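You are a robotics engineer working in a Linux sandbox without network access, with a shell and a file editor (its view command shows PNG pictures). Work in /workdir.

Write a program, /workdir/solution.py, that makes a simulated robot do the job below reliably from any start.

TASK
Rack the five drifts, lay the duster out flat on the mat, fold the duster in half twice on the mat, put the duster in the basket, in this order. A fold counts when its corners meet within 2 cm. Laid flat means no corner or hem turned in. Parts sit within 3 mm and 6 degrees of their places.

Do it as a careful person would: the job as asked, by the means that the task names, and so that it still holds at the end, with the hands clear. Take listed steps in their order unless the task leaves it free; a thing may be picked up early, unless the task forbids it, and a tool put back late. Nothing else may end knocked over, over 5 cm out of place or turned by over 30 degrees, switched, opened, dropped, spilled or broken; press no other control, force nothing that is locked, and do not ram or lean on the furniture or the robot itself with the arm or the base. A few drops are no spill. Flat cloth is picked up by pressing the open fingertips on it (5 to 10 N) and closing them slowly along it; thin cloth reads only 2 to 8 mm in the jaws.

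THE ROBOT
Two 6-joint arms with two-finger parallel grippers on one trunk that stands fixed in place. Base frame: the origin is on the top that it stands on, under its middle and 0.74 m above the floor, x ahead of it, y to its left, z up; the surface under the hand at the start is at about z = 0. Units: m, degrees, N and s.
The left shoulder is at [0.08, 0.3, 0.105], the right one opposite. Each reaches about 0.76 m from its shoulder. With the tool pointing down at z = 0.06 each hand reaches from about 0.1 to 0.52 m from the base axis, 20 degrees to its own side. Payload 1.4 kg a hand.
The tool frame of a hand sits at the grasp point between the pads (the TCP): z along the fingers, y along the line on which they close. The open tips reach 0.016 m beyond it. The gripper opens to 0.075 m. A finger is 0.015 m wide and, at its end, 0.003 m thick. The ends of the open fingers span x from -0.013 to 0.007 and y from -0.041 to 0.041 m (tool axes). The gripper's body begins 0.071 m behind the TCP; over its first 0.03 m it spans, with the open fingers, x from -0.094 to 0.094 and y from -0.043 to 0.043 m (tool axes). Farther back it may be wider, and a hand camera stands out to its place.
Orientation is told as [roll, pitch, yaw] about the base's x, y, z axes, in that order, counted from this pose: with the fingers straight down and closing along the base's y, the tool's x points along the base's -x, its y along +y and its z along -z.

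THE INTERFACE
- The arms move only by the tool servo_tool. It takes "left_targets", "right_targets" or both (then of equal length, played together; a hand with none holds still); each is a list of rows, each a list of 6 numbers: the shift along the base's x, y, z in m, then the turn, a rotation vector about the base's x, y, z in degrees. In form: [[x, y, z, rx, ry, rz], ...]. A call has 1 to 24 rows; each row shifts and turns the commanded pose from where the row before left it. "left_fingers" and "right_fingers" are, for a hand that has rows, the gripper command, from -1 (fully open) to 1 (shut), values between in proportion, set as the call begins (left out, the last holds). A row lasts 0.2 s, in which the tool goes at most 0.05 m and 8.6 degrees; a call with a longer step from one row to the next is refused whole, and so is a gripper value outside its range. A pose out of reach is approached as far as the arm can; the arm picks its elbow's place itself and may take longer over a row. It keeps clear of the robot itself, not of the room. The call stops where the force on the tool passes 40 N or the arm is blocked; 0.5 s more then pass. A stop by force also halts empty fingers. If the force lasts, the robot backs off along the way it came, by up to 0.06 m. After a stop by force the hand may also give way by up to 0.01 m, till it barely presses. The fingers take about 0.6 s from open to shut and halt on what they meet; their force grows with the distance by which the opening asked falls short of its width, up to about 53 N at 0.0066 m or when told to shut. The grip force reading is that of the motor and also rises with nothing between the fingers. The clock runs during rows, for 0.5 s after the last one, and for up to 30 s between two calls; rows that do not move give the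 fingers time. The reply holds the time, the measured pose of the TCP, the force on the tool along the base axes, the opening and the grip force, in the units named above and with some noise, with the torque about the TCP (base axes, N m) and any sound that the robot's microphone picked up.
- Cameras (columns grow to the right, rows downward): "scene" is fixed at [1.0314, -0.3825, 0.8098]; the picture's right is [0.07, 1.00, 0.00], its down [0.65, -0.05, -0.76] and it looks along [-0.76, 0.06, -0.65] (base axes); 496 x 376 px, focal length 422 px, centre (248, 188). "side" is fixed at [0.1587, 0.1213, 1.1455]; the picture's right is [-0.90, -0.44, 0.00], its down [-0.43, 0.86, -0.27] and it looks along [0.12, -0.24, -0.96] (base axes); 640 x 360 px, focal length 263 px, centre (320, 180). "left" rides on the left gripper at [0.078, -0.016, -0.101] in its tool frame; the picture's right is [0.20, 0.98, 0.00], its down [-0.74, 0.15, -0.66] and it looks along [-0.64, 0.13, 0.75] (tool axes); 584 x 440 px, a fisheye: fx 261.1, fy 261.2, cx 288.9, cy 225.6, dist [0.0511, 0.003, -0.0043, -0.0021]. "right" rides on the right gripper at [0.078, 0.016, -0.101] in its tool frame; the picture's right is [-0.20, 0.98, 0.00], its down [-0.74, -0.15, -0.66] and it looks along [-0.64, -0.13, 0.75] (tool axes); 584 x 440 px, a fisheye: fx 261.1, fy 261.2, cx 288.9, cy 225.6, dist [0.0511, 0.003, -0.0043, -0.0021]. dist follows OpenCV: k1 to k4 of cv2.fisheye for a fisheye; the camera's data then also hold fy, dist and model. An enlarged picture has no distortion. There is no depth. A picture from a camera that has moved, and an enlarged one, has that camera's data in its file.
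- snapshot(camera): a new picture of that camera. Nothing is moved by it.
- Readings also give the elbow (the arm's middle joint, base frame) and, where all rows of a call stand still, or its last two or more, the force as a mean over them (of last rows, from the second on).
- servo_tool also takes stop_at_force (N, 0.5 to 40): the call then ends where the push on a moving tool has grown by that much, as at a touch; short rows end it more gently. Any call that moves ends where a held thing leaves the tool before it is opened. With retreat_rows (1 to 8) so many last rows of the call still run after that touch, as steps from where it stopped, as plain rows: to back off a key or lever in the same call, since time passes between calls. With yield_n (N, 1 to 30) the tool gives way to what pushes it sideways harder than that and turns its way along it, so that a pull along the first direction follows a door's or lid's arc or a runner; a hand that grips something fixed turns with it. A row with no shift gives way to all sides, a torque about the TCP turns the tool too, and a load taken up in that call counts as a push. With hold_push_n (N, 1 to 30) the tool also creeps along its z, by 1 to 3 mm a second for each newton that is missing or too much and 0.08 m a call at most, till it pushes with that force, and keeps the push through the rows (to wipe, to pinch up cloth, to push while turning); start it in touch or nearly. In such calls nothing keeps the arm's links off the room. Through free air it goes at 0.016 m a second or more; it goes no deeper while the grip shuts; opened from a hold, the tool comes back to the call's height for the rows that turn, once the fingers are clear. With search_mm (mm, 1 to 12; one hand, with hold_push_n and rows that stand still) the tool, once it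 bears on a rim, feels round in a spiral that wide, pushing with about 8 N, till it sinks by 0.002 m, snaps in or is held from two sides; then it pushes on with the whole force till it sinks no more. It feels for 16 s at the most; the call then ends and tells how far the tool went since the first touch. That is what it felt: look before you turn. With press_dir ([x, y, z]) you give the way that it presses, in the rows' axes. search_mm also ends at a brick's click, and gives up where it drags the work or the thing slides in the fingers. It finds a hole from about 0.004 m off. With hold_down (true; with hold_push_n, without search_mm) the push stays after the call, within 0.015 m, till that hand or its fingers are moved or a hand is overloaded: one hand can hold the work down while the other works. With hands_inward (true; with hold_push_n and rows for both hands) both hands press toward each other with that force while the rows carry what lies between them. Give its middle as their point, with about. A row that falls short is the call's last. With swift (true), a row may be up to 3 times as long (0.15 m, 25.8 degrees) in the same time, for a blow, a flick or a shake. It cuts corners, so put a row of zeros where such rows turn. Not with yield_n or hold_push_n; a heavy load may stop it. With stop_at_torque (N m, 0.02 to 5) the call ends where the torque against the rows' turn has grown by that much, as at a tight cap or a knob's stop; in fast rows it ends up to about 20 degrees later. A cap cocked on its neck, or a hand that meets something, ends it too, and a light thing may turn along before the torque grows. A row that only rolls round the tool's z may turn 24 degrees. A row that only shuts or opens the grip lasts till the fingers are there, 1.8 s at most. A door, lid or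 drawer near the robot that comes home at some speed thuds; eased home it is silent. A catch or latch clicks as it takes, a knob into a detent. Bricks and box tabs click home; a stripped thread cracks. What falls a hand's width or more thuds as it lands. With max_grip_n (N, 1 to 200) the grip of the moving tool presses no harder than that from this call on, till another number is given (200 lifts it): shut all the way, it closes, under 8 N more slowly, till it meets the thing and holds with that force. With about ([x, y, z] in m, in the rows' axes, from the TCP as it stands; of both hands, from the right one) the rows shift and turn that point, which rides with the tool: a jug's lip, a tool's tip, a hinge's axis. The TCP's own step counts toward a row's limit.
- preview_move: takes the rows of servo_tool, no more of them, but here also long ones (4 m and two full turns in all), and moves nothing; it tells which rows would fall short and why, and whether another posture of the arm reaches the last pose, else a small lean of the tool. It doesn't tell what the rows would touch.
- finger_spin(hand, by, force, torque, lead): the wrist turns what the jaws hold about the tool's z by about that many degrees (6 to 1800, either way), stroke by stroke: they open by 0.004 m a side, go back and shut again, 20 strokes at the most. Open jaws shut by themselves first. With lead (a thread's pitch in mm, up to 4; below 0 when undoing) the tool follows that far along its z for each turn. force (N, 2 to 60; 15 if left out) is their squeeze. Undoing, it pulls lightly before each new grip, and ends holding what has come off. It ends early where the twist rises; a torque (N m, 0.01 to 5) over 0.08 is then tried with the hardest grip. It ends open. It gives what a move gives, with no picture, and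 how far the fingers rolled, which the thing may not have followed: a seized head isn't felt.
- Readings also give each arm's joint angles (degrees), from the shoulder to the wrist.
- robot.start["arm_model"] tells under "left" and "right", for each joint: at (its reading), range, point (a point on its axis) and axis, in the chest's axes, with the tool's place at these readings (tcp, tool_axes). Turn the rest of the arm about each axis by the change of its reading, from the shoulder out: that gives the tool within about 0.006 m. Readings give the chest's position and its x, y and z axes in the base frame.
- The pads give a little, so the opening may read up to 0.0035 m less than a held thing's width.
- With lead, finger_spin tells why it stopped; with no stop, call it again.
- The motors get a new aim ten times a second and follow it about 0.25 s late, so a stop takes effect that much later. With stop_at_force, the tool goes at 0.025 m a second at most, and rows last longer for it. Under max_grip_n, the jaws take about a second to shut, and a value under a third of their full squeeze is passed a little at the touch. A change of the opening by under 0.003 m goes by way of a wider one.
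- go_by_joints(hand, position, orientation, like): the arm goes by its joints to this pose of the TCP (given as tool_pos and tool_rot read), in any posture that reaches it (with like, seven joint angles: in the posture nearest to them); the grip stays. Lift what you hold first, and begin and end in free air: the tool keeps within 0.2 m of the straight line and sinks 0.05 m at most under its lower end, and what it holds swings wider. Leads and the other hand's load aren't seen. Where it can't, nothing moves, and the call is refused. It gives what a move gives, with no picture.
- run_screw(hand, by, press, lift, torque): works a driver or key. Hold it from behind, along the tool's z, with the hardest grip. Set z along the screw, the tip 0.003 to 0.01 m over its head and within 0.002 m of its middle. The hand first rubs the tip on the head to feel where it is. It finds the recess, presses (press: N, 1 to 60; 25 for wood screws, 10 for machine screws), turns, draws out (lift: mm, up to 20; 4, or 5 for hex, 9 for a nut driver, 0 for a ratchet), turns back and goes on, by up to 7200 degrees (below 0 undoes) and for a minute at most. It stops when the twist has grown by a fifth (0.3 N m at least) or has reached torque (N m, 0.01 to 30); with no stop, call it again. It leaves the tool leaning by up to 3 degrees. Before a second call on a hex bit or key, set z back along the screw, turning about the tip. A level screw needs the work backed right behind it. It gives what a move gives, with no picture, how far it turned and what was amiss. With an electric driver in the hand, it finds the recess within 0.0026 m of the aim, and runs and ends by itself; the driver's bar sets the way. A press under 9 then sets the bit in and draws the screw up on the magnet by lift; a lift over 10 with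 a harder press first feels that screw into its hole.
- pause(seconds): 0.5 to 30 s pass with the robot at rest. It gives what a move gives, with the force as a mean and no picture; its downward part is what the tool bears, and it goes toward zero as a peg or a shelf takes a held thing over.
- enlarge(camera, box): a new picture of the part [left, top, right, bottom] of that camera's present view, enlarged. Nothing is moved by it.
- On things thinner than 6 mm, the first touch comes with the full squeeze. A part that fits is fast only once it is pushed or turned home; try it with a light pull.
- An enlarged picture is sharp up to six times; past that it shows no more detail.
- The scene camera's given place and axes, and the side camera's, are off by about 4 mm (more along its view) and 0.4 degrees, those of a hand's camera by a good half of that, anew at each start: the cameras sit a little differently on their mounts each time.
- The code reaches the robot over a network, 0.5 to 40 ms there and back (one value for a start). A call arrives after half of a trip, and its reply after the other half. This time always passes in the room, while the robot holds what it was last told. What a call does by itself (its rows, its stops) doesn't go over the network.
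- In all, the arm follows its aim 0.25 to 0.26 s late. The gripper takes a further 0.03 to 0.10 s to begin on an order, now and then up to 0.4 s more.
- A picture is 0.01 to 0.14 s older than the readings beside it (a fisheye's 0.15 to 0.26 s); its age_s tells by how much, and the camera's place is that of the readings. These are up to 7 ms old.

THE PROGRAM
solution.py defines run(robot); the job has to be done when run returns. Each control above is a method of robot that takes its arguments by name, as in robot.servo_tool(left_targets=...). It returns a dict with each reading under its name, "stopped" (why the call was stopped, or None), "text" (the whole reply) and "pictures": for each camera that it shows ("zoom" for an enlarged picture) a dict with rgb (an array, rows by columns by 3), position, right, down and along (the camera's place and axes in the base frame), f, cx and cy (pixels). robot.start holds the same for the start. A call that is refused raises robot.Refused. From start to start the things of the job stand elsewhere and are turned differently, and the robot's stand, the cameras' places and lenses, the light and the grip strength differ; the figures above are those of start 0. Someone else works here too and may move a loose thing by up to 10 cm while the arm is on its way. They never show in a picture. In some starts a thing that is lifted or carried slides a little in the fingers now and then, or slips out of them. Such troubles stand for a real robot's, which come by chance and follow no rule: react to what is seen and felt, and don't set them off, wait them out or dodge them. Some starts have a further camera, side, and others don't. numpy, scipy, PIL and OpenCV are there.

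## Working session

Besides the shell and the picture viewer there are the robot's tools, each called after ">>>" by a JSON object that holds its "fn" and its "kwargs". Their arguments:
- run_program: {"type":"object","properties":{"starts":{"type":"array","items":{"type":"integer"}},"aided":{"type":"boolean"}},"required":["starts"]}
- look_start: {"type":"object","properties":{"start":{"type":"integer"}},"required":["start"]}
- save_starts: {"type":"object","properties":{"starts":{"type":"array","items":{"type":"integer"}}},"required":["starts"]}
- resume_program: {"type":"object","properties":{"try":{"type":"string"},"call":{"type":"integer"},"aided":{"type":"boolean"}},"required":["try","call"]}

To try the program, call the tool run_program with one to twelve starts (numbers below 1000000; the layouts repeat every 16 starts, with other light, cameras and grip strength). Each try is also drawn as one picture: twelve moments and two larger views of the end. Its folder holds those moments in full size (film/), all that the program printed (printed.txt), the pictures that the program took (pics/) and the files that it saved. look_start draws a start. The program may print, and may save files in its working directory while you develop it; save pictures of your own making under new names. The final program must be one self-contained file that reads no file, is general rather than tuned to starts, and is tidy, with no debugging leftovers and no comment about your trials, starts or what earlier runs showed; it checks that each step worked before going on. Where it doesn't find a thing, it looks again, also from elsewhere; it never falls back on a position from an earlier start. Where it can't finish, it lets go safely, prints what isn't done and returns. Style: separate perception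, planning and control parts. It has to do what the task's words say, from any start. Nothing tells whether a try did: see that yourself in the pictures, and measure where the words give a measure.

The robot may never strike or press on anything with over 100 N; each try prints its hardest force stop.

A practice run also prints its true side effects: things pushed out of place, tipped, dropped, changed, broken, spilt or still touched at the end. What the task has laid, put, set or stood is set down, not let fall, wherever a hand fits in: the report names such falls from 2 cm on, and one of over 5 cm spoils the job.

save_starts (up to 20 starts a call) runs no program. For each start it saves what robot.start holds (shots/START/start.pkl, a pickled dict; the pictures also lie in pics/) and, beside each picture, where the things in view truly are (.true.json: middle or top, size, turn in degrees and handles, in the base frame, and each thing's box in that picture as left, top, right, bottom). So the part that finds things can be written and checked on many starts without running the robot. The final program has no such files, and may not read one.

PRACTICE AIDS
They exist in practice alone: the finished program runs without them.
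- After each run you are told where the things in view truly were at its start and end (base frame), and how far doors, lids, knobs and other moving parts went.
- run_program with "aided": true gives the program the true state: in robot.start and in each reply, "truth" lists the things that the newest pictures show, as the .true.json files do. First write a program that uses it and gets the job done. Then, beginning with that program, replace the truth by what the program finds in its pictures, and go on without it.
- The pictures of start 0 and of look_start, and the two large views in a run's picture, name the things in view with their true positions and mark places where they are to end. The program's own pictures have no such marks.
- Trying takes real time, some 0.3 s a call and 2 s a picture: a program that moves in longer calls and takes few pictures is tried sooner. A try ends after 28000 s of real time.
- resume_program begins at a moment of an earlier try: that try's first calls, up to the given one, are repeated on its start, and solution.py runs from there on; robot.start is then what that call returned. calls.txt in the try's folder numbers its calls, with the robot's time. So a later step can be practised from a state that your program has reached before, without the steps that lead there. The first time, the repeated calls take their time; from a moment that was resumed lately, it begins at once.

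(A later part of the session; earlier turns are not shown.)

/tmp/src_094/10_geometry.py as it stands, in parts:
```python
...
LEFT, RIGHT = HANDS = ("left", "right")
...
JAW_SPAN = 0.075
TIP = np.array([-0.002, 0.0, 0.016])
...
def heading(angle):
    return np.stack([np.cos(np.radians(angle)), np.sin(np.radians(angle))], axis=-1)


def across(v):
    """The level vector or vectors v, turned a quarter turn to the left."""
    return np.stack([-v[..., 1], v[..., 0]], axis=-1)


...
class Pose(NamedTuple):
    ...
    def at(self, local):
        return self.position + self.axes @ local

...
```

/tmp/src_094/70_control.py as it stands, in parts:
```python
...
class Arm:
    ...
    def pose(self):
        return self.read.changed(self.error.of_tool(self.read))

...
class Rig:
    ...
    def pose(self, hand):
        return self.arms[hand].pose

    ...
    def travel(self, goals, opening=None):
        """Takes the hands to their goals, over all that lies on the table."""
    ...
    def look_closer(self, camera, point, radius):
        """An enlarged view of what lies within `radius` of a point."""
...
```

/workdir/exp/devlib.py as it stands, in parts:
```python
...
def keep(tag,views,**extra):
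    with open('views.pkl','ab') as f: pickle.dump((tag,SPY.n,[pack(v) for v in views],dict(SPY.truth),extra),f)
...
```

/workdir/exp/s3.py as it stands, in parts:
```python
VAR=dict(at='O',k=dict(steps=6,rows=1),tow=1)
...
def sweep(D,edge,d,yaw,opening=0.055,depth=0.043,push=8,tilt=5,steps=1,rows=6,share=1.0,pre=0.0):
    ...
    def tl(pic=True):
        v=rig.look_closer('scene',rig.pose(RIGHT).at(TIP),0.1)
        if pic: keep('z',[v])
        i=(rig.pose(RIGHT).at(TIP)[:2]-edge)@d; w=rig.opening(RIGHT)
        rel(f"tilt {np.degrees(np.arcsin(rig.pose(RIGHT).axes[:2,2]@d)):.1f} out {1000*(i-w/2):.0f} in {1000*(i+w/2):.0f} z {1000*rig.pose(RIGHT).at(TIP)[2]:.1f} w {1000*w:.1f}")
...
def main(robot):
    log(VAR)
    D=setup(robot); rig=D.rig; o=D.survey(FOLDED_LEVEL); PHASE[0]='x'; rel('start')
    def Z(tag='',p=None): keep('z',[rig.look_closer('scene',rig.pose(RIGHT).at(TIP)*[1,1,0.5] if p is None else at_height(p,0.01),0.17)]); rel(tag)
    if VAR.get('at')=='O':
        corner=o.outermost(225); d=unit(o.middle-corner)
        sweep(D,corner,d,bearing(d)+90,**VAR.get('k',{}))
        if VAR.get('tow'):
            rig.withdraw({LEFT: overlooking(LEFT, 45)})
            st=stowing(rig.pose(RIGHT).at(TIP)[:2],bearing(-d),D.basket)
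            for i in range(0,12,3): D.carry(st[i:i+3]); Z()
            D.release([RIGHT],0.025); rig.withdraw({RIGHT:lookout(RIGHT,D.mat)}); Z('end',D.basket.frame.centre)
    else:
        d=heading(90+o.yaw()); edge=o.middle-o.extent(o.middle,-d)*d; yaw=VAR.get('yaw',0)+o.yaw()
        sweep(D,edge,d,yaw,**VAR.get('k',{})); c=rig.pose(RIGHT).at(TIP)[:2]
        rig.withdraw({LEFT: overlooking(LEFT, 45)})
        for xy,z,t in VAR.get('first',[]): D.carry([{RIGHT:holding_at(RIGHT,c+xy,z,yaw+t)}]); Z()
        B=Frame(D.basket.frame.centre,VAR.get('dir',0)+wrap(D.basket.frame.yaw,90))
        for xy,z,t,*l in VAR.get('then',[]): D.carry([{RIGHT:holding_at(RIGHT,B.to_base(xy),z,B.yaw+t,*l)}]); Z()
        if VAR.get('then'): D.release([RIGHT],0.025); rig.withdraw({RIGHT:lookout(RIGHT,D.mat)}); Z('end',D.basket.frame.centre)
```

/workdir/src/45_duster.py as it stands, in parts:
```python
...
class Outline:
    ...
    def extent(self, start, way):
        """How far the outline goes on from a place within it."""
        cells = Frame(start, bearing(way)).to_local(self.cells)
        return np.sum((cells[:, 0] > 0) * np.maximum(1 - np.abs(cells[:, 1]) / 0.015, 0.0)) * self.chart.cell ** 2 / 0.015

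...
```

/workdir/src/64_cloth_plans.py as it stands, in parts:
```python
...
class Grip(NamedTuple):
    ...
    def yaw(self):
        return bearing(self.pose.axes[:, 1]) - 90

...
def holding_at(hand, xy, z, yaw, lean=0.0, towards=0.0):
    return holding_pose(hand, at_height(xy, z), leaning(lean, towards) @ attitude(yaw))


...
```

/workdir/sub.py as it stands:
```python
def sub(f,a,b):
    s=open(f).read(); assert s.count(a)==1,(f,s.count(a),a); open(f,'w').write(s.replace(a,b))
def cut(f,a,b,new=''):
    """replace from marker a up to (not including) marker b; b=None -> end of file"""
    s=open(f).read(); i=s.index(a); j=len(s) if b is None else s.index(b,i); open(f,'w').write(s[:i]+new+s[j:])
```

View /workdir/my/m.png

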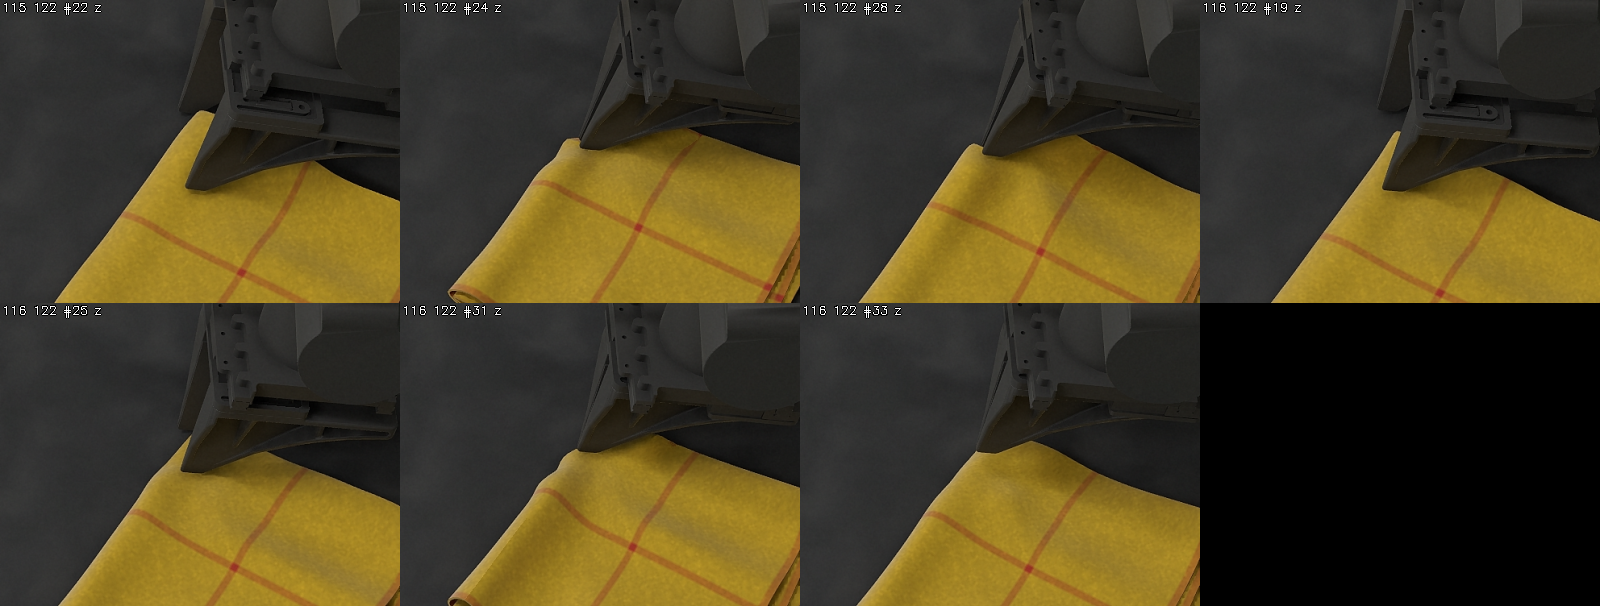

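```bash
cd /workdir; ./var s3 "at='C',k=dict(opening=0.06,depth=0.05,tilt=4,pre=0.01,steps=3,rows=2),first=[([0,0.03],0.1,0),([0,0.1],0.17,0),([0,0.16],0.24,0)],dir=-90,then=[([-0.1,0],0.24,90),([-0.085,0],0.16,90),([-0.03,0],0.12,90),([0.04,0],0.05,90),([0.065,0],0.018,90)]"
```

```text
(no output)
```

>>> {"fn": "resume_program", "kwargs": {"try": "114_start122", "call": 475, "aided": true}}

```text
start 122: the program ran to its end; ended at 590 s after 48 calls; force stops 0; side effects: none; picture: runs/117_start122/film.png
truly, at the start (base frame, m): red bearing drift middle [0.448, -0.59, 0.025], turned -13.0 degrees; purple bearing drift middle [0.331, -0.599, 0.025], turned 35.0 degrees; blue bearing drift middle [0.282, -0.725, 0.025], turned -172.0 degrees; green bearing drift middle [0.322, -0.54, 0.025], turned 99.0 degrees; orange bearing drift middle [0.421, -0.654, 0.025], turned 47.0 degrees; duster middle [0.21, -0.313, 0.023], its own corners [[0.149, -0.327, 0.005], [0.118, -0.255, 0.009], [0.226, -0.354, 0.048], [0.298, -0.379, 0.004]], 23% lying open; mat top [0.22, -0.3, 0.003], turned 90.0 degrees; cloth basket top [0.304, 0.116, 0.004], turned 77.0 degrees; basket middle [0.304, 0.116, 0.02], turned 77.0 degrees; clipboard middle [-0.105, -0.72, 0.009], turned 176.0 degrees
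truly, at the end (base frame, m): red bearing drift middle [0.227, -0.683, 0.033], turned -37.0 degrees; purple bearing drift middle [0.227, -0.635, 0.033], turned 20.0 degrees; blue bearing drift middle [0.227, -0.587, 0.033], turned -172.0 degrees; green bearing drift middle [0.175, -0.663, 0.033], turned 35.0 degrees; orange bearing drift middle [0.175, -0.607, 0.033], turned 17.0 degrees; duster middle [0.296, 0.105, 0.012], its own corners [[0.385, 0.151, 0.007], [0.377, 0.17, 0.005], [0.388, 0.156, 0.005], [0.338, 0.15, 0.005]], 25% lying open; mat top [0.22, -0.3, 0.003], turned 90.0 degrees; cloth basket top [0.304, 0.116, 0.004], turned 77.0 degrees
real 86 cpu 4
```

```bash
cd /workdir; ./shown 1 5 320
```

```text
117_start122
[542s #2] {'at': 'C', 'k': {'opening': 0.06, 'depth': 0.05, 'tilt': 4, 'pre': 0.01, 'steps': 3, 'rows': 2}, 'first': [([0, 0.03], 0.1, 0), ([0, 0.1], 0.17, 0), ([0, 0.16]
[543s #10] start mean [0.0, 0.0] [[2, -1, 4], [-2, 2, 8], [-3, 3, 9], [3, -4, 11]] max 9 0.27
[556s #17] tilt 3.5 out -11 in 49 z 5.5 w 59.9 mean [0.0, 0.0] [[2, -1, 4], [-2, 2, 8], [-3, 3, 9], [3, -4, 11]] max 9 0.27
[556s #19] tilt 2.6 out -8 in 52 z 5.2 w 59.7 mean [0.0, 0.0] [[2, -1, 4], [-2, 2, 8], [-3, 3, 9], [3, -4, 11]] max 9 0.27
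[558s #21] tilt 2.5 out 11 in 50 z 5.5 w 39.5 mean [0.5, -0.3] [[1, 0, 4], [-2, 2, 8], [-4, 3, 9], [3, -4, 10]] max 10 0.26
[559s #23] tilt 1.6 out 28 in 51 z 6.0 w 22.5 mean [1.2, -0.8] [[3, -1, 4], [-2, 2, 7], [-3, 3, 9], [3, -5, 11]] max 10 0.23
[560s #25] tilt -0.4 out 35 in 45 z 6.4 w 9.6 mean [1.2, -2.3] [[3, 1, 4], [-2, 3, 7], [-3, 5, 8], [3, -8, 10]] max 14 0.23
[561s #27] tilt 0.7 out 45 in 54 z 31.3 w 8.2 mean [1.5, 1.8] [[3, -4, 4], [-2, 4, 6], [-4, 6, 7], [5, -5, 10]] max 15 0.21
[568s #30]  mean [5.3, -2.3] [[-3, -8, 4], [-3, 7, 4], [-3, 9, 5], [10, -7, 16]] max 23 0.16
[569s #32]  mean [4.2, -9.0] [[-41, -35, 41], [13, 3, 63], [11, 8, 65], [18, 26, 88]] max 97 0.1
[571s #34]  mean [8.5, 46.8] [[-41, -28, 108], [9, -7, 138], [12, 9, 140], [18, 27, 165]] max 99 0.1
[574s #36]  mean [-22.8, 324.3] [[-46, -2, 90], [6, -10, 111], [12, 2, 115], [29, 9, 140]] max 91 0.11
[576s #38]  mean [-25.5, 326.0] [[-48, 9, 7], [3, -17, 23], [13, 4, 32], [30, 5, 50]] max 89 0.12
[578s #40]  mean [-15.5, 345.0] [[-64, 7, 5], [8, -18, 7], [24, 10, 23], [31, 3, 40]] max 101 0.2
[580s #42]  mean [-17.2, 296.0] [[-36, -4, 5], [16, -3, 5], [6, 13, 5], [13, -8, 7]] max 52 0.22
[581s #44]  mean [-26.2, 286.5] [[-34, -6, 7], [16, -1, 5], [5, 13, 5], [12, -6, 7]] max 50 0.23
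[590s #48] end mean [-26.0, 289.2] [[-34, -7, 5], [16, -1, 5], [5, 13, 5], [13, -6, 7]] max 50 0.25
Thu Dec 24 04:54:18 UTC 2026
```

View /workdir/my/m.png

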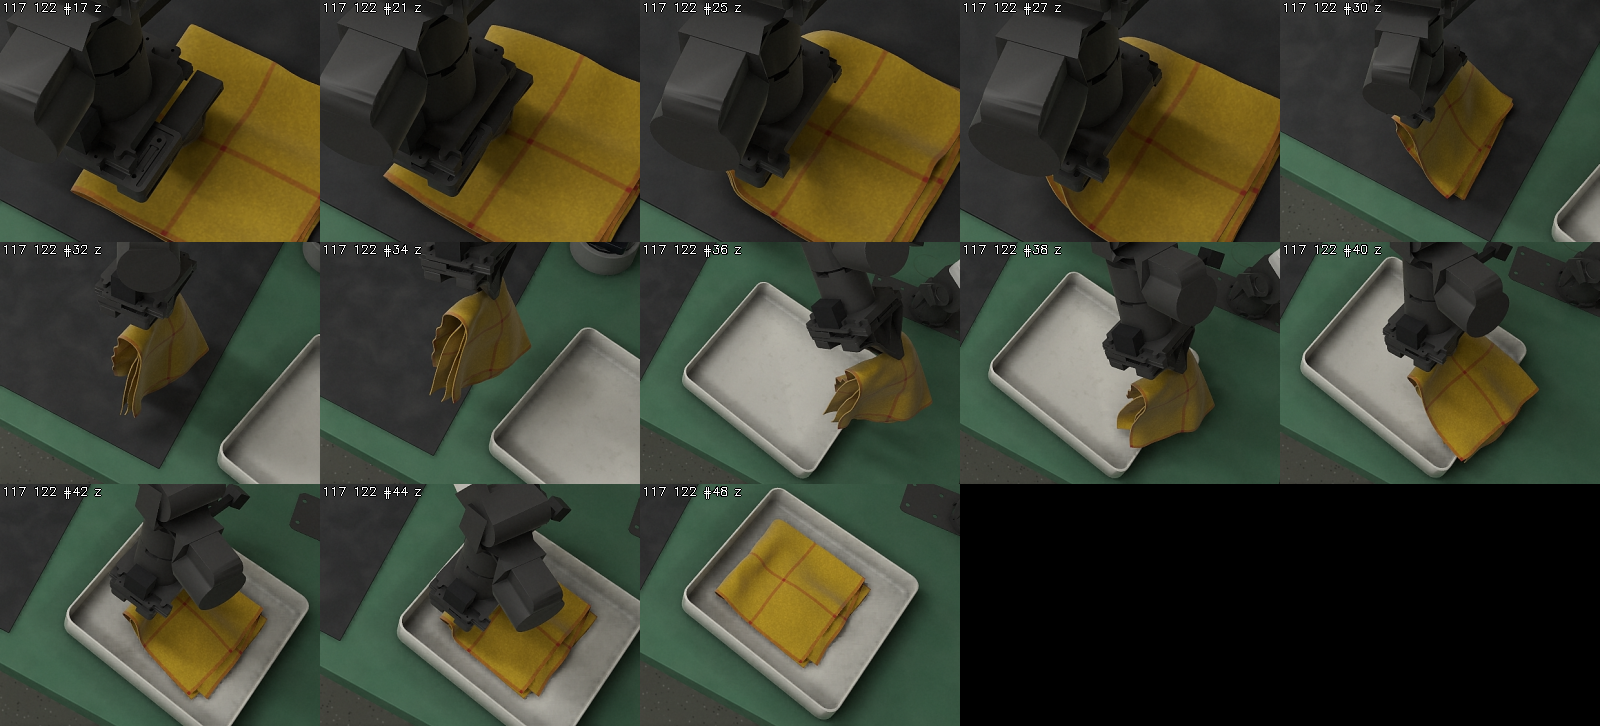

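```bash
cd /workdir; python3 - <<'F'
from sub import *
sub('exp/s3.py',"d=heading(90+o.yaw())","d=heading(VAR.get('d',90)+o.yaw())")
F
./var s3 "at='C',k=dict(opening=0.055,depth=0.043,tilt=5,pre=0.012,steps=3,rows=2),first=[([0,-0.08],0.03,20),([0.03,-0.13],0.03,70),([0.08,-0.12],0.03,120),([0.09,-0.04],0.03,170),([0.03,0.08],0.04,185)],dir=90,then=[([-0.17,0],0.07,90),([-0.1,0],0.07,90),([-0.02,0],0.06,90),([0.04,0],0.04,90),([0.06,0],0.018,90)]"
```

```text
(no output)
```

>>> {"fn": "resume_program", "kwargs": {"try": "114_start122", "call": 475, "aided": true}}

```text
start 122: the program ran to its end; ended at 602 s after 55 calls; force stops 0; side effects: none; picture: runs/118_start122/film.png
truly, at the start (base frame, m): red bearing drift middle [0.448, -0.59, 0.025], turned -13.0 degrees; purple bearing drift middle [0.331, -0.599, 0.025], turned 35.0 degrees; blue bearing drift middle [0.282, -0.725, 0.025], turned -172.0 degrees; green bearing drift middle [0.322, -0.54, 0.025], turned 99.0 degrees; orange bearing drift middle [0.421, -0.654, 0.025], turned 47.0 degrees; duster middle [0.21, -0.313, 0.023], its own corners [[0.149, -0.327, 0.005], [0.118, -0.255, 0.009], [0.226, -0.354, 0.048], [0.298, -0.379, 0.004]], 23% lying open; mat top [0.22, -0.3, 0.003], turned 90.0 degrees; cloth basket top [0.304, 0.116, 0.004], turned 77.0 degrees; basket middle [0.304, 0.116, 0.02], turned 77.0 degrees; clipboard middle [-0.105, -0.72, 0.009], turned 176.0 degrees
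truly, at the end (base frame, m): red bearing drift middle [0.227, -0.683, 0.033], turned -37.0 degrees; purple bearing drift middle [0.227, -0.635, 0.033], turned 20.0 degrees; blue bearing drift middle [0.227, -0.587, 0.033], turned -172.0 degrees; green bearing drift middle [0.175, -0.663, 0.033], turned 35.0 degrees; orange bearing drift middle [0.175, -0.607, 0.033], turned 17.0 degrees; duster middle [0.315, 0.133, 0.008], its own corners [[0.223, 0.093, 0.007], [0.231, 0.073, 0.007], [0.239, 0.055, 0.009], [0.239, 0.055, 0.005]], 28% lying open; mat top [0.22, -0.3, 0.003], turned 90.0 degrees; cloth basket top [0.304, 0.116, 0.004], turned 77.0 degrees
real 103 cpu 4
```

```bash
cd /workdir; ./var s3 "at='C',d=0,yaw=90,k=dict(opening=0.055,depth=0.043,tilt=5,pre=0.012,steps=3,rows=2),first=[([-0.03,0.01],0.03,-25),([-0.045,0.05],0.03,-60),([-0.035,0.1],0.04,-95)],dir=90,then=[([-0.17,0],0.07,-90),([-0.1,0],0.07,-90),([-0.02,0],0.06,-90),([0.04,0],0.04,-90),([0.06,0],0.018,-90)]"
```

```text
(no output)
```

>>> {"fn": "resume_program", "kwargs": {"try": "114_start122", "call": 475, "aided": true}}

```text
start 122: the program ran to its end; ended at 595 s after 50 calls; force stops 0; side effects: none; picture: runs/119_start122/film.png
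truly, at the start (base frame, m): red bearing drift middle [0.448, -0.59, 0.025], turned -13.0 degrees; purple bearing drift middle [0.331, -0.599, 0.025], turned 35.0 degrees; blue bearing drift middle [0.282, -0.725, 0.025], turned -172.0 degrees; green bearing drift middle [0.322, -0.54, 0.025], turned 99.0 degrees; orange bearing drift middle [0.421, -0.654, 0.025], turned 47.0 degrees; duster middle [0.21, -0.313, 0.023], its own corners [[0.149, -0.327, 0.005], [0.118, -0.255, 0.009], [0.226, -0.354, 0.048], [0.298, -0.379, 0.004]], 23% lying open; mat top [0.22, -0.3, 0.003], turned 90.0 degrees; cloth basket top [0.304, 0.116, 0.004], turned 77.0 degrees; basket middle [0.304, 0.116, 0.02], turned 77.0 degrees; clipboard middle [-0.105, -0.72, 0.009], turned 176.0 degrees
truly, at the end (base frame, m): red bearing drift middle [0.227, -0.683, 0.033], turned -37.0 degrees; purple bearing drift middle [0.227, -0.635, 0.033], turned 20.0 degrees; blue bearing drift middle [0.227, -0.587, 0.033], turned -172.0 degrees; green bearing drift middle [0.175, -0.663, 0.033], turned 35.0 degrees; orange bearing drift middle [0.175, -0.607, 0.033], turned 17.0 degrees; duster middle [0.322, 0.138, 0.009], its own corners [[0.38, 0.057, 0.013], [0.384, 0.055, 0.01], [0.384, 0.055, 0.009], [0.376, 0.04, 0.005]], 26% lying open; mat top [0.22, -0.3, 0.003], turned 90.0 degrees; cloth basket top [0.304, 0.116, 0.004], turned 77.0 degrees
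real 108 cpu 4
```

```bash
cd /workdir; ./shown 2 7 230
```

```text
118_start122
[542s #2] {'at': 'C', 'k': {'opening': 0.055, 'depth': 0.043, 'tilt': 5, 'pre': 0.012, 'steps': 3, 'rows': 2}, 'first': [([0, -0.08], 0.03, 20), ([0.03, -0.13], 0.03, 70)
[543s #10] start mean [0.0, 0.0] [[2, -1, 4], [-2, 2, 8], [-3, 3, 9], [3, -4, 11]] max 9 0.27
[556s #17] tilt 4.5 out -13 in 42 z 6.4 w 54.9 mean [0.0, 0.0] [[2, -1, 4], [-2, 2, 8], [-3, 3, 9], [3, -4, 11]] max 9 0.27
[556s #19] tilt 3.4 out -8 in 47 z 5.9 w 54.8 mean [0.2, 0.0] [[2, -1, 4], [-2, 2, 8], [-3, 3, 9], [4, -4, 11]] max 9 0.27
[558s #21] tilt 3.0 out 8 in 44 z 6.1 w 35.9 mean [0.2, -0.8] [[2, 0, 4], [-2, 2, 8], [-3, 3, 10], [4, -6, 11]] max 11 0.26
[559s #23] tilt 2.2 out 23 in 39 z 6.8 w 15.9 mean [0.0, -1.8] [[2, 1, 4], [-2, 3, 8], [-3, 3, 10], [3, -8, 11]] max 13 0.24
[560s #25] tilt 0.1 out 29 in 35 z 7.3 w 6.2 mean [0.0, -4.5] [[3, 2, 4], [-1, 5, 8], [-4, 3, 9], [2, -10, 11]] max 16 0.23
[564s #29] tilt 1.3 out 34 in 37 z 33.8 w 3.1 mean [0.7, -5.8] [[3, 1, 4], [-2, 5, 8], [-4, 3, 9], [2, -10, 11]] max 16 0.22
[570s #32]  mean [-33.2, -60.5] [[4, 4, 4], [-3, 6, 8], [-5, 1, 10], [3, -11, 11]] max 18 0.22
[573s #34]  mean [-79.3, -112.0] [[0, 7, 4], [-6, 4, 9], [-5, -2, 10], [10, -9, 12]] max 20 0.22
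[575s #36]  mean [-101.0, -147.0] [[-3, 6, 4], [-7, -1, 8], [-3, -4, 10], [13, -1, 12]] max 20 0.21
[577s #38]  mean [-126.0, -162.8] [[-2, 3, 4], [-4, -5, 7], [-1, -6, 9], [7, 7, 10]] max 17 0.23
[579s #40]  mean [-151.0, -131.7] [[4, -10, 4], [3, -16, 6], [-1, 2, 7], [-6, 23, 4]] max 40 0.22
[582s #42]  mean [-192.3, -16.5] [[9, -9, 4], [9, -14, 6], [-2, 2, 6], [-17, 21, 8]] max 44 0.21
[583s #44]  mean [-197.8, 59.5] [[7, -12, 5], [6, -15, 8], [-1, 3, 5], [-11, 24, 4]] max 43 0.21
[585s #46]  mean [-180.3, 158.2] [[9, -7, 34], [7, -5, 39], [-3, -4, 26], [-14, 15, 21]] max 34 0.19
[587s #48]  mean [-171.2, 192.5] [[6, -14, 5], [5, -14, 9], [-2, 4, 7], [-10, 24, 7]] max 41 0.22
[588s #50]  mean [-165.0, 202.2] [[6, -14, 5], [6, -15, 9], [-2, 4, 7], [-10, 24, 7]] max 42 0.24
[602s #55] end mean [-165.0, 201.5] [[6, -14, 5], [6, -14, 9], [-2, 4, 7], [-10, 24, 7]] max 41 0.28
119_start122
[542s #2] {'at': 'C', 'd': 0, 'yaw': 90, 'k': {'opening': 0.055, 'depth': 0.043, 'tilt': 5, 'pre': 0.012, 'steps': 3, 'rows': 2}, 'first': [([-0.03, 0.01], 0.03, -25), ([
[543s #10] start mean [0.0, 0.0] [[2, -1, 4], [-2, 2, 8], [-3, 3, 9], [3, -4, 11]] max 9 0.27
[557s #17] tilt 4.7 out -12 in 43 z 7.4 w 55.0 mean [0.0, 0.0] [[2, -1, 4], [-2, 2, 8], [-3, 3, 9], [3, -4, 11]] max 9 0.27
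[558s #19] tilt 4.0 out -11 in 44 z 6.7 w 55.1 mean [0.2, 0.0] [[2, -1, 4], [-2, 2, 8], [-3, 3, 9], [4, -4, 11]] max 9 0.27
[559s #21] tilt 3.1 out 2 in 37 z 5.9 w 34.3 mean [-1.8, 0.5] [[4, -1, 4], [0, 1, 8], [-2, 3, 9], [-1, -3, 13]] max 10 0.27
[561s #23] tilt 3.8 out 25 in 40 z 6.1 w 15.8 mean [-1.8, 0.5] [[4, -1, 4], [0, 1, 8], [-2, 3, 9], [-1, -3, 13]] max 10 0.24
[563s #25] tilt 2.5 out 33 in 37 z 6.5 w 4.5 mean [-1.8, 0.5] [[4, -1, 4], [0, 1, 8], [-2, 3, 9], [-1, -3, 13]] max 10 0.23
[568s #29] tilt 2.2 out 33 in 37 z 32.2 w 3.3 mean [-3.8, 1.0] [[3, -2, 4], [-1, 2, 7], [-1, 3, 9], [0, -3, 12]] max 9 0.23
[574s #32]  mean [-15.2, -15.7] [[3, -1, 4], [-1, 1, 7], [-2, 2, 9], [-1, -3, 13]] max 10 0.23
[576s #34]  mean [-24.8, -49.0] [[3, -2, 4], [0, 2, 7], [0, 3, 9], [-2, -3, 12]] max 9 0.22
[578s #36]  mean [-50.3, -67.0] [[2, -4, 4], [0, 3, 8], [1, 3, 10], [-4, -1, 13]] max 12 0.22
[580s #38]  mean [-61.8, -12.5] [[1, -5, 4], [1, 2, 8], [2, 2, 9], [-3, 1, 12]] max 11 0.2
[582s #40]  mean [-53.3, 49.2] [[-1, -6, 4], [0, 2, 7], [2, 2, 8], [-2, 1, 12]] max 11 0.2
[584s #42]  mean [-27.7, 129.5] [[-4, -9, 18], [3, 3, 12], [3, 2, 13], [-1, 4, 15]] max 15 0.19
[585s #44]  mean [-24.5, 161.8] [[-6, -11, 5], [3, 4, 8], [4, 3, 10], [-1, 5, 13]] max 19 0.22
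[587s #46]  mean [-17.2, 184.2] [[-5, -12, 5], [2, 3, 8], [3, 3, 10], [-1, 5, 13]] max 19 0.23
[595s #50] end mean [-17.0, 184.2] [[-5, -12, 5], [3, 3, 9], [3, 3, 10], [-1, 5, 13]] max 19 0.26
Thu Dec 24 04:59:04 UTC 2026
```

View /workdir/my/m.png

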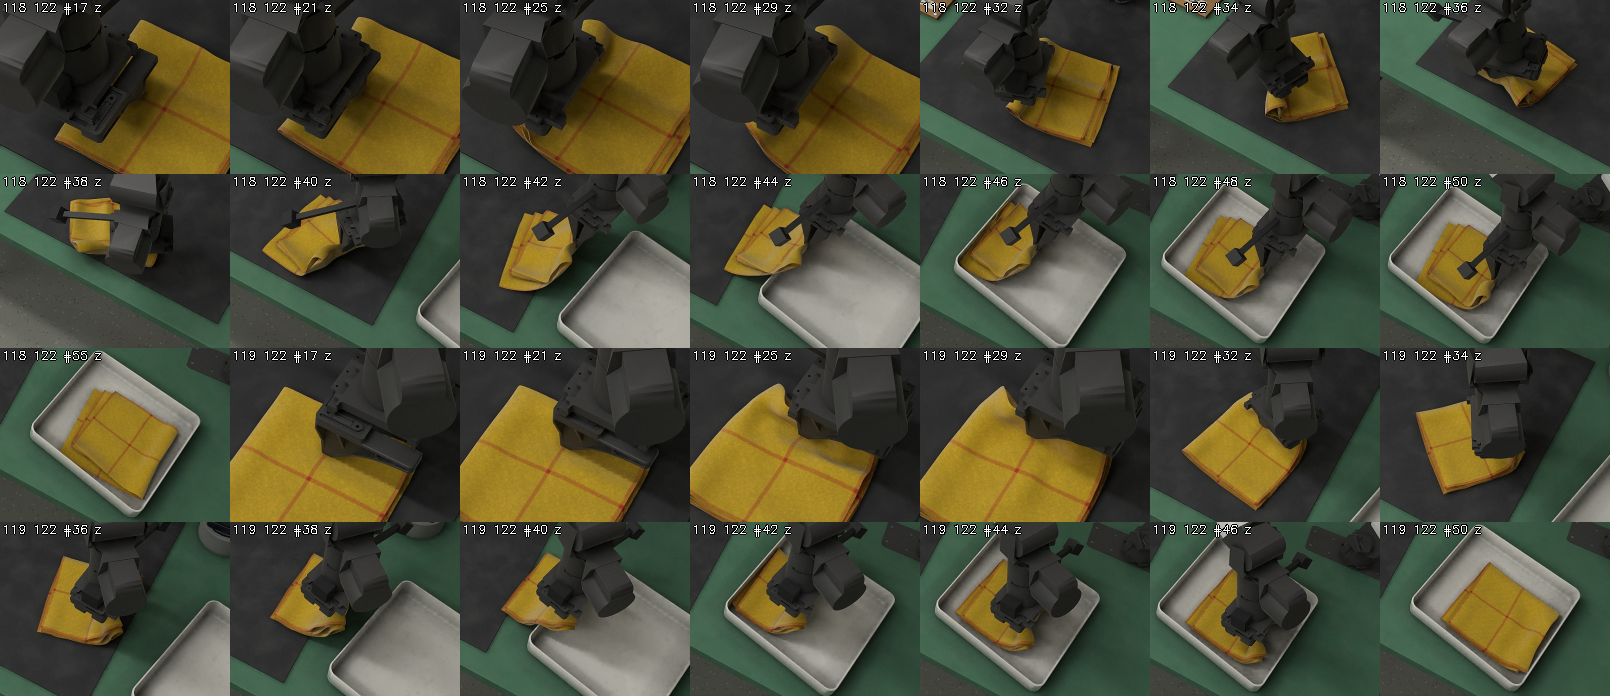

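```bash
cd /workdir; python3 - <<'F'
from sub import *
sub('exp/s3.py',"edge=o.middle-o.extent(o.middle,-d)*d","m=o.middle+VAR.get('side',0)*across(d); edge=m-o.extent(m,-d)*d")
F
./var s3 "at='C',d=0,side=0.035,yaw=90,k=dict(opening=0.055,depth=0.045,tilt=5,pre=0.016,steps=3,rows=2),first=[([-0.03,0.01],0.03,-25),([-0.035,0.04],0.03,-60),([-0.01,0.08],0.04,-95)],dir=90,then=[([-0.17,-0.035],0.06,-90),([-0.1,-0.035],0.065,-90),([-0.02,-0.035],0.05,-90),([0.04,-0.035],0.018,-90)]"
```

```text
(no output)
```

>>> {"fn": "resume_program", "kwargs": {"try": "114_start122", "call": 475, "aided": true}}

```text
start 122: the program ran to its end; ended at 593 s after 48 calls; force stops 0; side effects: none; picture: runs/120_start122/film.png
truly, at the start (base frame, m): red bearing drift middle [0.448, -0.59, 0.025], turned -13.0 degrees; purple bearing drift middle [0.331, -0.599, 0.025], turned 35.0 degrees; blue bearing drift middle [0.282, -0.725, 0.025], turned -172.0 degrees; green bearing drift middle [0.322, -0.54, 0.025], turned 99.0 degrees; orange bearing drift middle [0.421, -0.654, 0.025], turned 47.0 degrees; duster middle [0.21, -0.313, 0.023], its own corners [[0.149, -0.327, 0.005], [0.118, -0.255, 0.009], [0.226, -0.354, 0.048], [0.298, -0.379, 0.004]], 23% lying open; mat top [0.22, -0.3, 0.003], turned 90.0 degrees; cloth basket top [0.304, 0.116, 0.004], turned 77.0 degrees; basket middle [0.304, 0.116, 0.02], turned 77.0 degrees; clipboard middle [-0.105, -0.72, 0.009], turned 176.0 degrees
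truly, at the end (base frame, m): red bearing drift middle [0.227, -0.683, 0.033], turned -37.0 degrees; purple bearing drift middle [0.227, -0.635, 0.033], turned 20.0 degrees; blue bearing drift middle [0.227, -0.587, 0.033], turned -172.0 degrees; green bearing drift middle [0.175, -0.663, 0.033], turned 35.0 degrees; orange bearing drift middle [0.175, -0.607, 0.033], turned 17.0 degrees; duster middle [0.317, 0.104, 0.009], its own corners [[0.384, 0.033, 0.013], [0.388, 0.028, 0.008], [0.388, 0.028, 0.006], [0.371, 0.009, 0.005]], 26% lying open; mat top [0.22, -0.3, 0.003], turned 90.0 degrees; cloth basket top [0.304, 0.116, 0.004], turned 77.0 degrees
real 84 cpu 4
```

```bash
cd /workdir; ./shown 1 6 270
```

```text
120_start122
[542s #2] {'at': 'C', 'd': 0, 'side': 0.035, 'yaw': 90, 'k': {'opening': 0.055, 'depth': 0.045, 'tilt': 5, 'pre': 0.016, 'steps': 3, 'rows': 2}, 'first': [([-0.03, 0.01],
[543s #10] start mean [0.0, 0.0] [[2, -1, 4], [-2, 2, 8], [-3, 3, 9], [3, -4, 11]] max 9 0.27
[558s #17] tilt 4.4 out -11 in 44 z 6.1 w 55.0 mean [0.0, 0.0] [[2, -1, 4], [-2, 2, 8], [-3, 3, 9], [3, -4, 11]] max 9 0.27
[559s #19] tilt 3.0 out -9 in 46 z 4.4 w 55.2 mean [0.2, 0.0] [[2, -1, 4], [-2, 2, 8], [-3, 3, 9], [4, -4, 11]] max 9 0.27
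[560s #21] tilt 2.9 out 7 in 43 z 4.5 w 36.1 mean [-1.2, 0.5] [[3, -1, 4], [-1, 1, 8], [-5, 3, 9], [2, -3, 11]] max 10 0.27
[561s #23] tilt 3.2 out 26 in 46 z 4.7 w 20.9 mean [-0.5, 0.3] [[3, -1, 4], [0, 1, 8], [-4, 3, 9], [3, -4, 10]] max 10 0.24
[563s #25] tilt 1.9 out 39 in 42 z 5.2 w 2.9 mean [-4.5, 2.8] [[7, -3, 4], [1, 2, 8], [-3, 3, 9], [-5, -1, 13]] max 14 0.23
[568s #29] tilt 1.7 out 38 in 41 z 30.8 w 2.8 mean [-5.8, 3.5] [[8, -4, 4], [-1, 2, 8], [0, 3, 10], [-6, -1, 14]] max 17 0.22
[574s #32]  mean [-25.5, -2.8] [[12, -6, 4], [-1, 2, 8], [-1, 3, 10], [-8, 0, 14]] max 23 0.22
[576s #34]  mean [-27.8, -20.0] [[8, -9, 4], [0, 3, 8], [0, 4, 10], [-7, 3, 14]] max 21 0.22
[578s #36]  mean [-30.8, -34.2] [[3, -11, 4], [2, 2, 9], [1, 4, 10], [-5, 6, 15]] max 22 0.22
[580s #38]  mean [-38.3, -13.5] [[-2, -12, 4], [2, 2, 8], [2, 3, 9], [-3, 7, 13]] max 21 0.21
[581s #40]  mean [-30.2, 50.8] [[-3, -11, 4], [1, 2, 6], [2, 3, 8], [-1, 7, 10]] max 19 0.2
[583s #42]  mean [-11.0, 128.8] [[-9, -11, 26], [5, 3, 14], [4, 2, 16], [0, 7, 18]] max 23 0.19
[585s #44]  mean [-15.2, 157.5] [[-12, -16, 5], [5, 3, 6], [5, 4, 8], [1, 9, 13]] max 29 0.23
[593s #48] end mean [-15.2, 157.0] [[-12, -16, 5], [5, 3, 6], [5, 3, 8], [1, 8, 13]] max 28 0.26
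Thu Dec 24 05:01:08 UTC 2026
```

View /workdir/my/m.png

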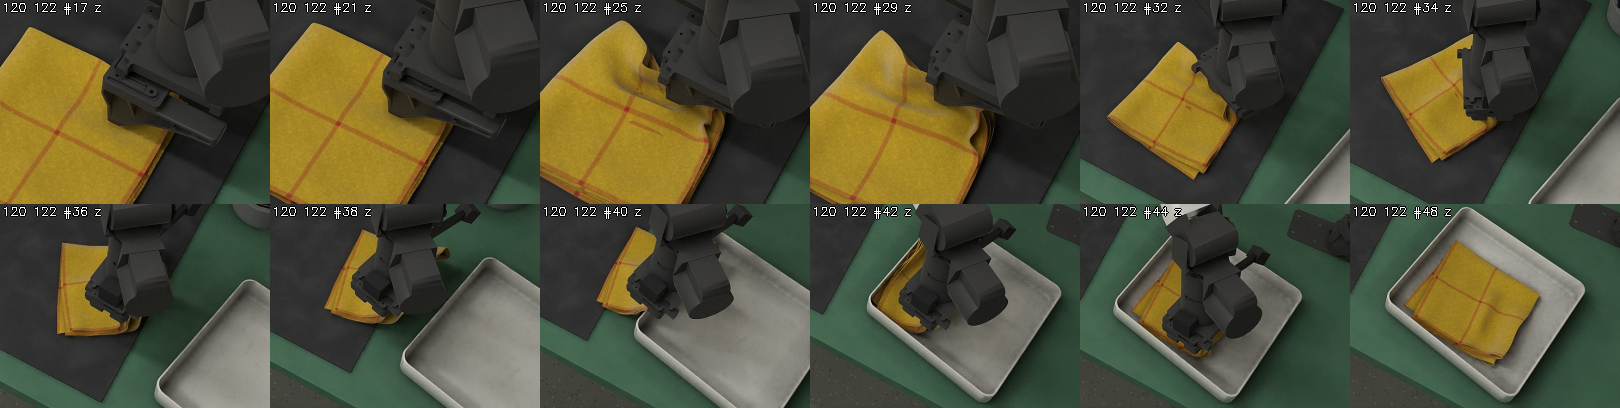

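```bash
cd /workdir; python3 - <<'F'
from sub import *
sub('exp/s3.py',"        if pic: keep('z',[v])\n","""        if VAR.get('close'):
            for c in VAR['close']: keep('z',[rig.look_closer(c,rig.pose(RIGHT).at(TIP)+[0,0.01,0.005],0.05)])
        elif pic: keep('z',[v])
""")
sub('exp/s3.py',"    def Z(tag","""    if LEFT in VAR.get('close',()): rig.travel({LEFT:holding_at(LEFT,np.array([0.25,-0.015]),0.075,-90,55,-90)},JAW_SPAN)
    def Z(tag""")
F
./var s3 "at='C',d=0,side=0.02,yaw=90,close=(RIGHT,LEFT),k=dict(opening=0.055,depth=0.045,tilt=5,pre=0.016,steps=5,rows=1)"
```

```text
(no output)
```

>>> {"fn": "resume_program", "kwargs": {"try": "114_start122", "call": 475, "aided": true}}

```text
start 122: the program ran to its end; ended at 580 s after 67 calls; force stops 0; side effects: duster is still touched; picture: runs/121_start122/film.png
truly, at the start (base frame, m): red bearing drift middle [0.448, -0.59, 0.025], turned -13.0 degrees; purple bearing drift middle [0.331, -0.599, 0.025], turned 35.0 degrees; blue bearing drift middle [0.282, -0.725, 0.025], turned -172.0 degrees; green bearing drift middle [0.322, -0.54, 0.025], turned 99.0 degrees; orange bearing drift middle [0.421, -0.654, 0.025], turned 47.0 degrees; duster middle [0.21, -0.313, 0.023], its own corners [[0.149, -0.327, 0.005], [0.118, -0.255, 0.009], [0.226, -0.354, 0.048], [0.298, -0.379, 0.004]], 23% lying open; mat top [0.22, -0.3, 0.003], turned 90.0 degrees; cloth basket top [0.304, 0.116, 0.004], turned 77.0 degrees; basket middle [0.304, 0.116, 0.02], turned 77.0 degrees; clipboard middle [-0.105, -0.72, 0.009], turned 176.0 degrees
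truly, at the end (base frame, m): red bearing drift middle [0.227, -0.683, 0.033], turned -37.0 degrees; purple bearing drift middle [0.227, -0.635, 0.033], turned 20.0 degrees; blue bearing drift middle [0.227, -0.587, 0.033], turned -172.0 degrees; green bearing drift middle [0.175, -0.663, 0.033], turned 35.0 degrees; orange bearing drift middle [0.175, -0.607, 0.033], turned 17.0 degrees; duster middle [0.329, -0.207, 0.016], its own corners [[0.403, -0.14, 0.01], [0.398, -0.133, 0.007], [0.397, -0.132, 0.006], [0.397, -0.134, 0.004]], 23% lying open; mat top [0.22, -0.3, 0.003], turned 90.0 degrees; cloth basket top [0.304, 0.116, 0.004], turned 77.0 degrees; basket middle [0.304, 0.116, 0.02], turned 77.0 degrees
real 99 cpu 5
```

```bash
cd /workdir; ./shown 1 4 400
```

```text
121_start122
[542s #2] {'at': 'C', 'd': 0, 'side': 0.02, 'yaw': 90, 'close': ('right', 'left'), 'k': {'opening': 0.055, 'depth': 0.045, 'tilt': 5, 'pre': 0.016, 'steps': 5, 'rows': 1}
[543s #10] start mean [0.0, 0.0] [[2, -1, 4], [-2, 2, 8], [-3, 3, 9], [3, -4, 11]] max 9 0.27
[562s #22] tilt 4.9 out -12 in 43 z 6.1 w 55.0 mean [0.0, 0.0] [[2, -1, 4], [-2, 2, 8], [-3, 3, 9], [3, -4, 11]] max 9 0.27
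[563s #28] tilt 3.3 out -9 in 46 z 4.6 w 55.2 mean [0.0, 0.0] [[2, -1, 4], [-2, 2, 8], [-3, 3, 9], [3, -4, 11]] max 9 0.27
[564s #34] tilt 3.5 out 1 in 45 z 4.7 w 43.8 mean [0.0, 0.0] [[2, -1, 4], [-2, 2, 8], [-3, 3, 9], [3, -4, 11]] max 9 0.27
[566s #40] tilt 3.7 out 13 in 45 z 5.4 w 32.9 mean [0.2, -0.3] [[2, 0, 4], [-2, 2, 8], [-3, 3, 9], [4, -4, 11]] max 10 0.25
[567s #46] tilt 3.2 out 27 in 51 z 4.4 w 24.2 mean [0.2, -0.3] [[2, 0, 4], [-2, 2, 8], [-3, 3, 9], [4, -4, 11]] max 10 0.24
[568s #52] tilt 2.9 out 37 in 48 z 4.6 w 11.2 mean [0.5, -0.3] [[1, 0, 4], [-2, 2, 8], [-4, 3, 9], [3, -4, 10]] max 10 0.23
[570s #58] tilt 1.1 out 37 in 40 z 6.3 w 3.2 mean [0.5, -0.3] [[1, 0, 4], [-2, 2, 8], [-4, 3, 9], [3, -4, 10]] max 10 0.23
[575s #66] tilt 1.1 out 38 in 41 z 30.6 w 3.1 mean [0.8, -2.0] [[-2, 2, 4], [-2, 3, 6], [-1, 2, 7], [4, -6, 10]] max 11 0.23
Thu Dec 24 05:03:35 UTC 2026
```

View /workdir/my/m.png

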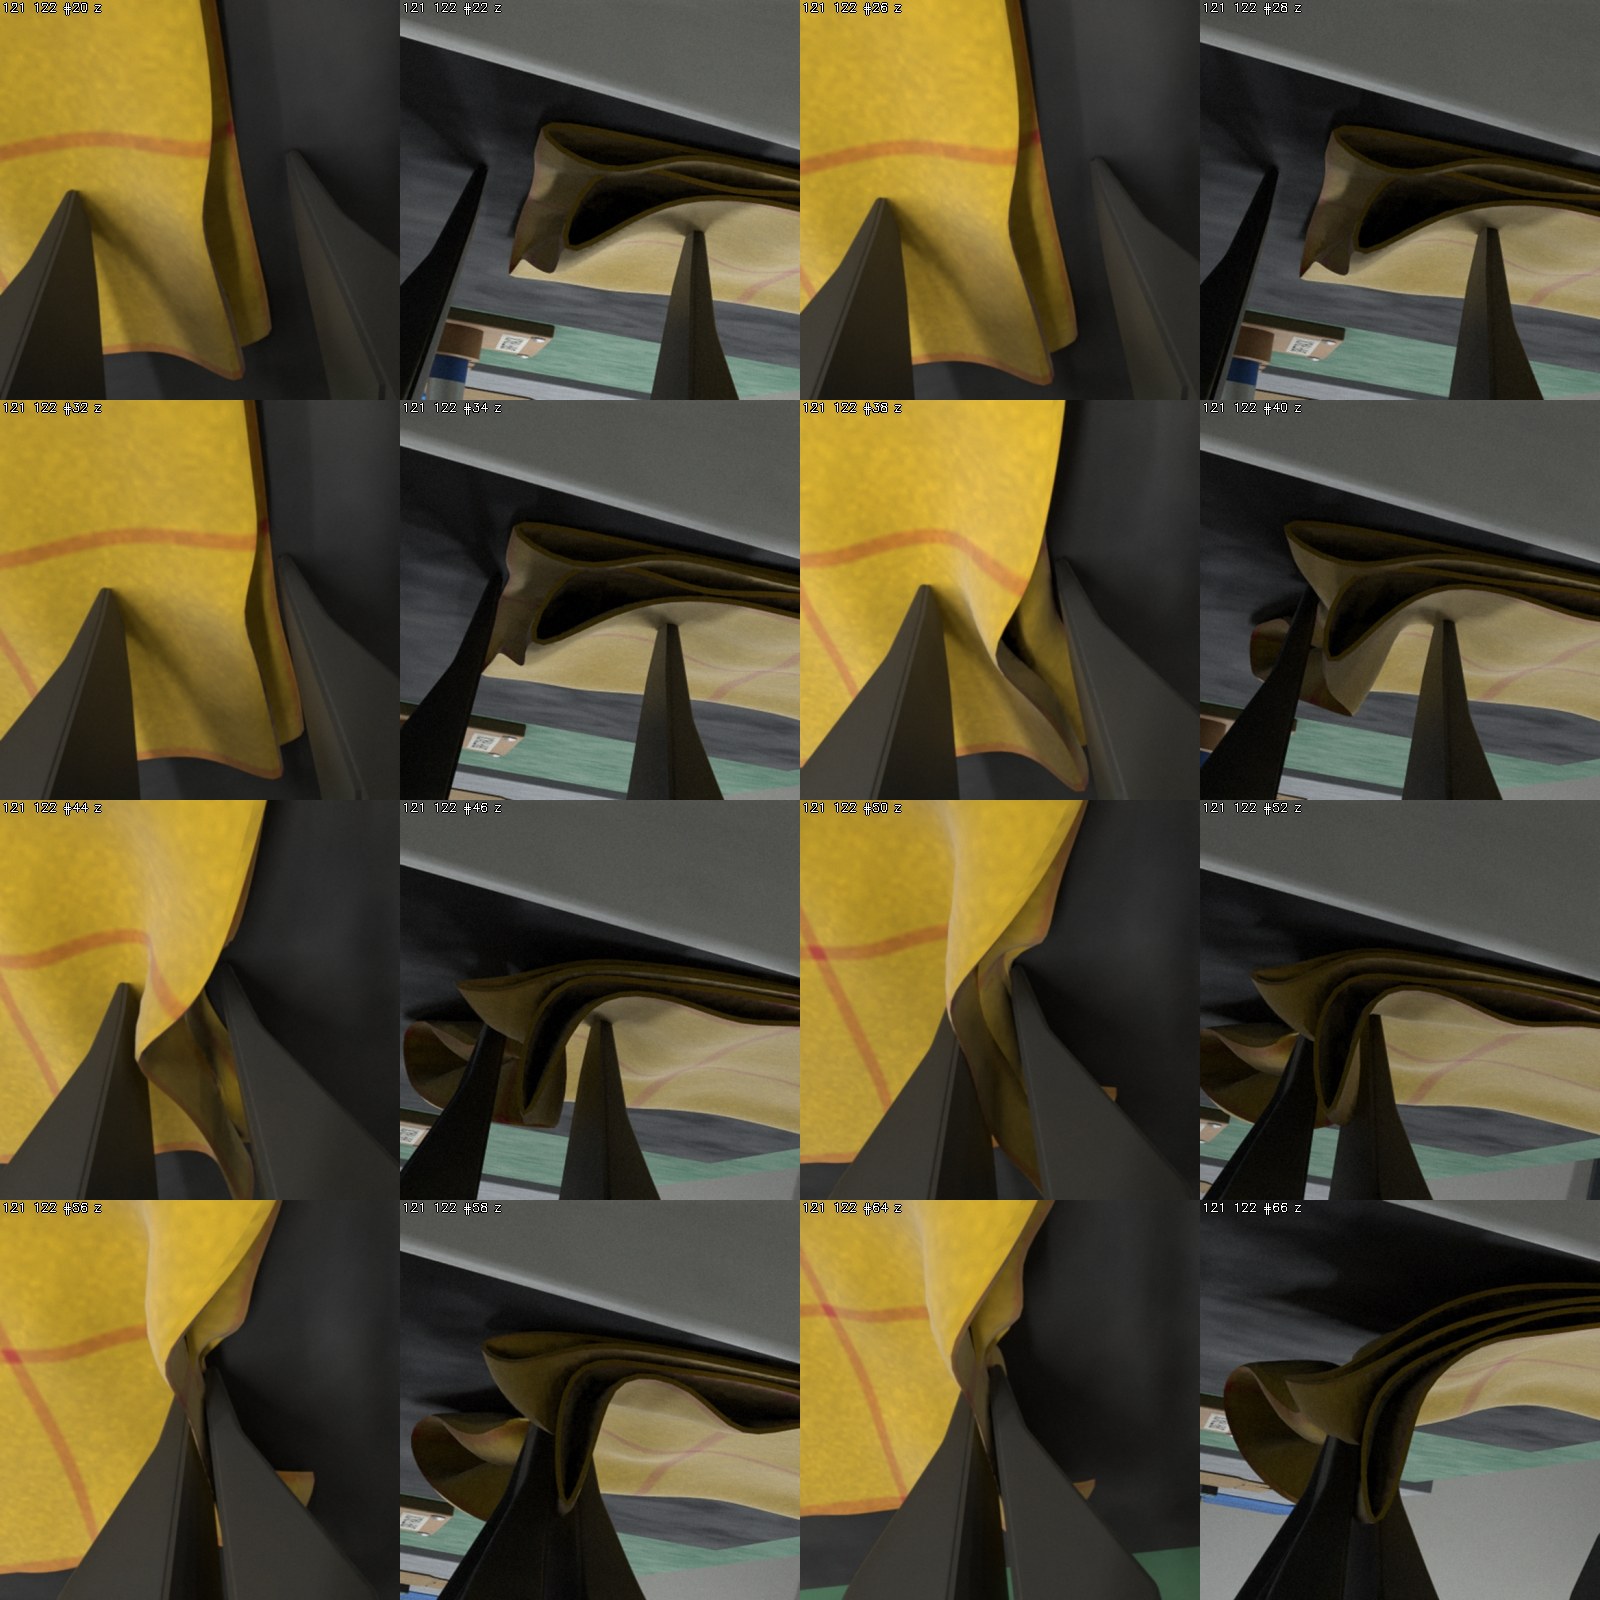

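```bash
cd /workdir; ./var s3 "at='C',d=0,side=0.015,yaw=90,k=dict(opening=0.066,depth=0.056,tilt=5,pre=0.016,steps=6,rows=1),first=[([-0.03,0.01],0.03,-25),([-0.035,0.04],0.03,-60),([-0.01,0.08],0.04,-95)],dir=90,then=[([-0.17,-0.005],0.06,-90),([-0.1,-0.005],0.065,-90),([-0.06,-0.005],0.06,-90),([-0.02,-0.005],0.05,-90),([0.05,-0.005],0.018,-90),([0.03,-0.005],0.016,-90)]"
```

```text
(no output)
```

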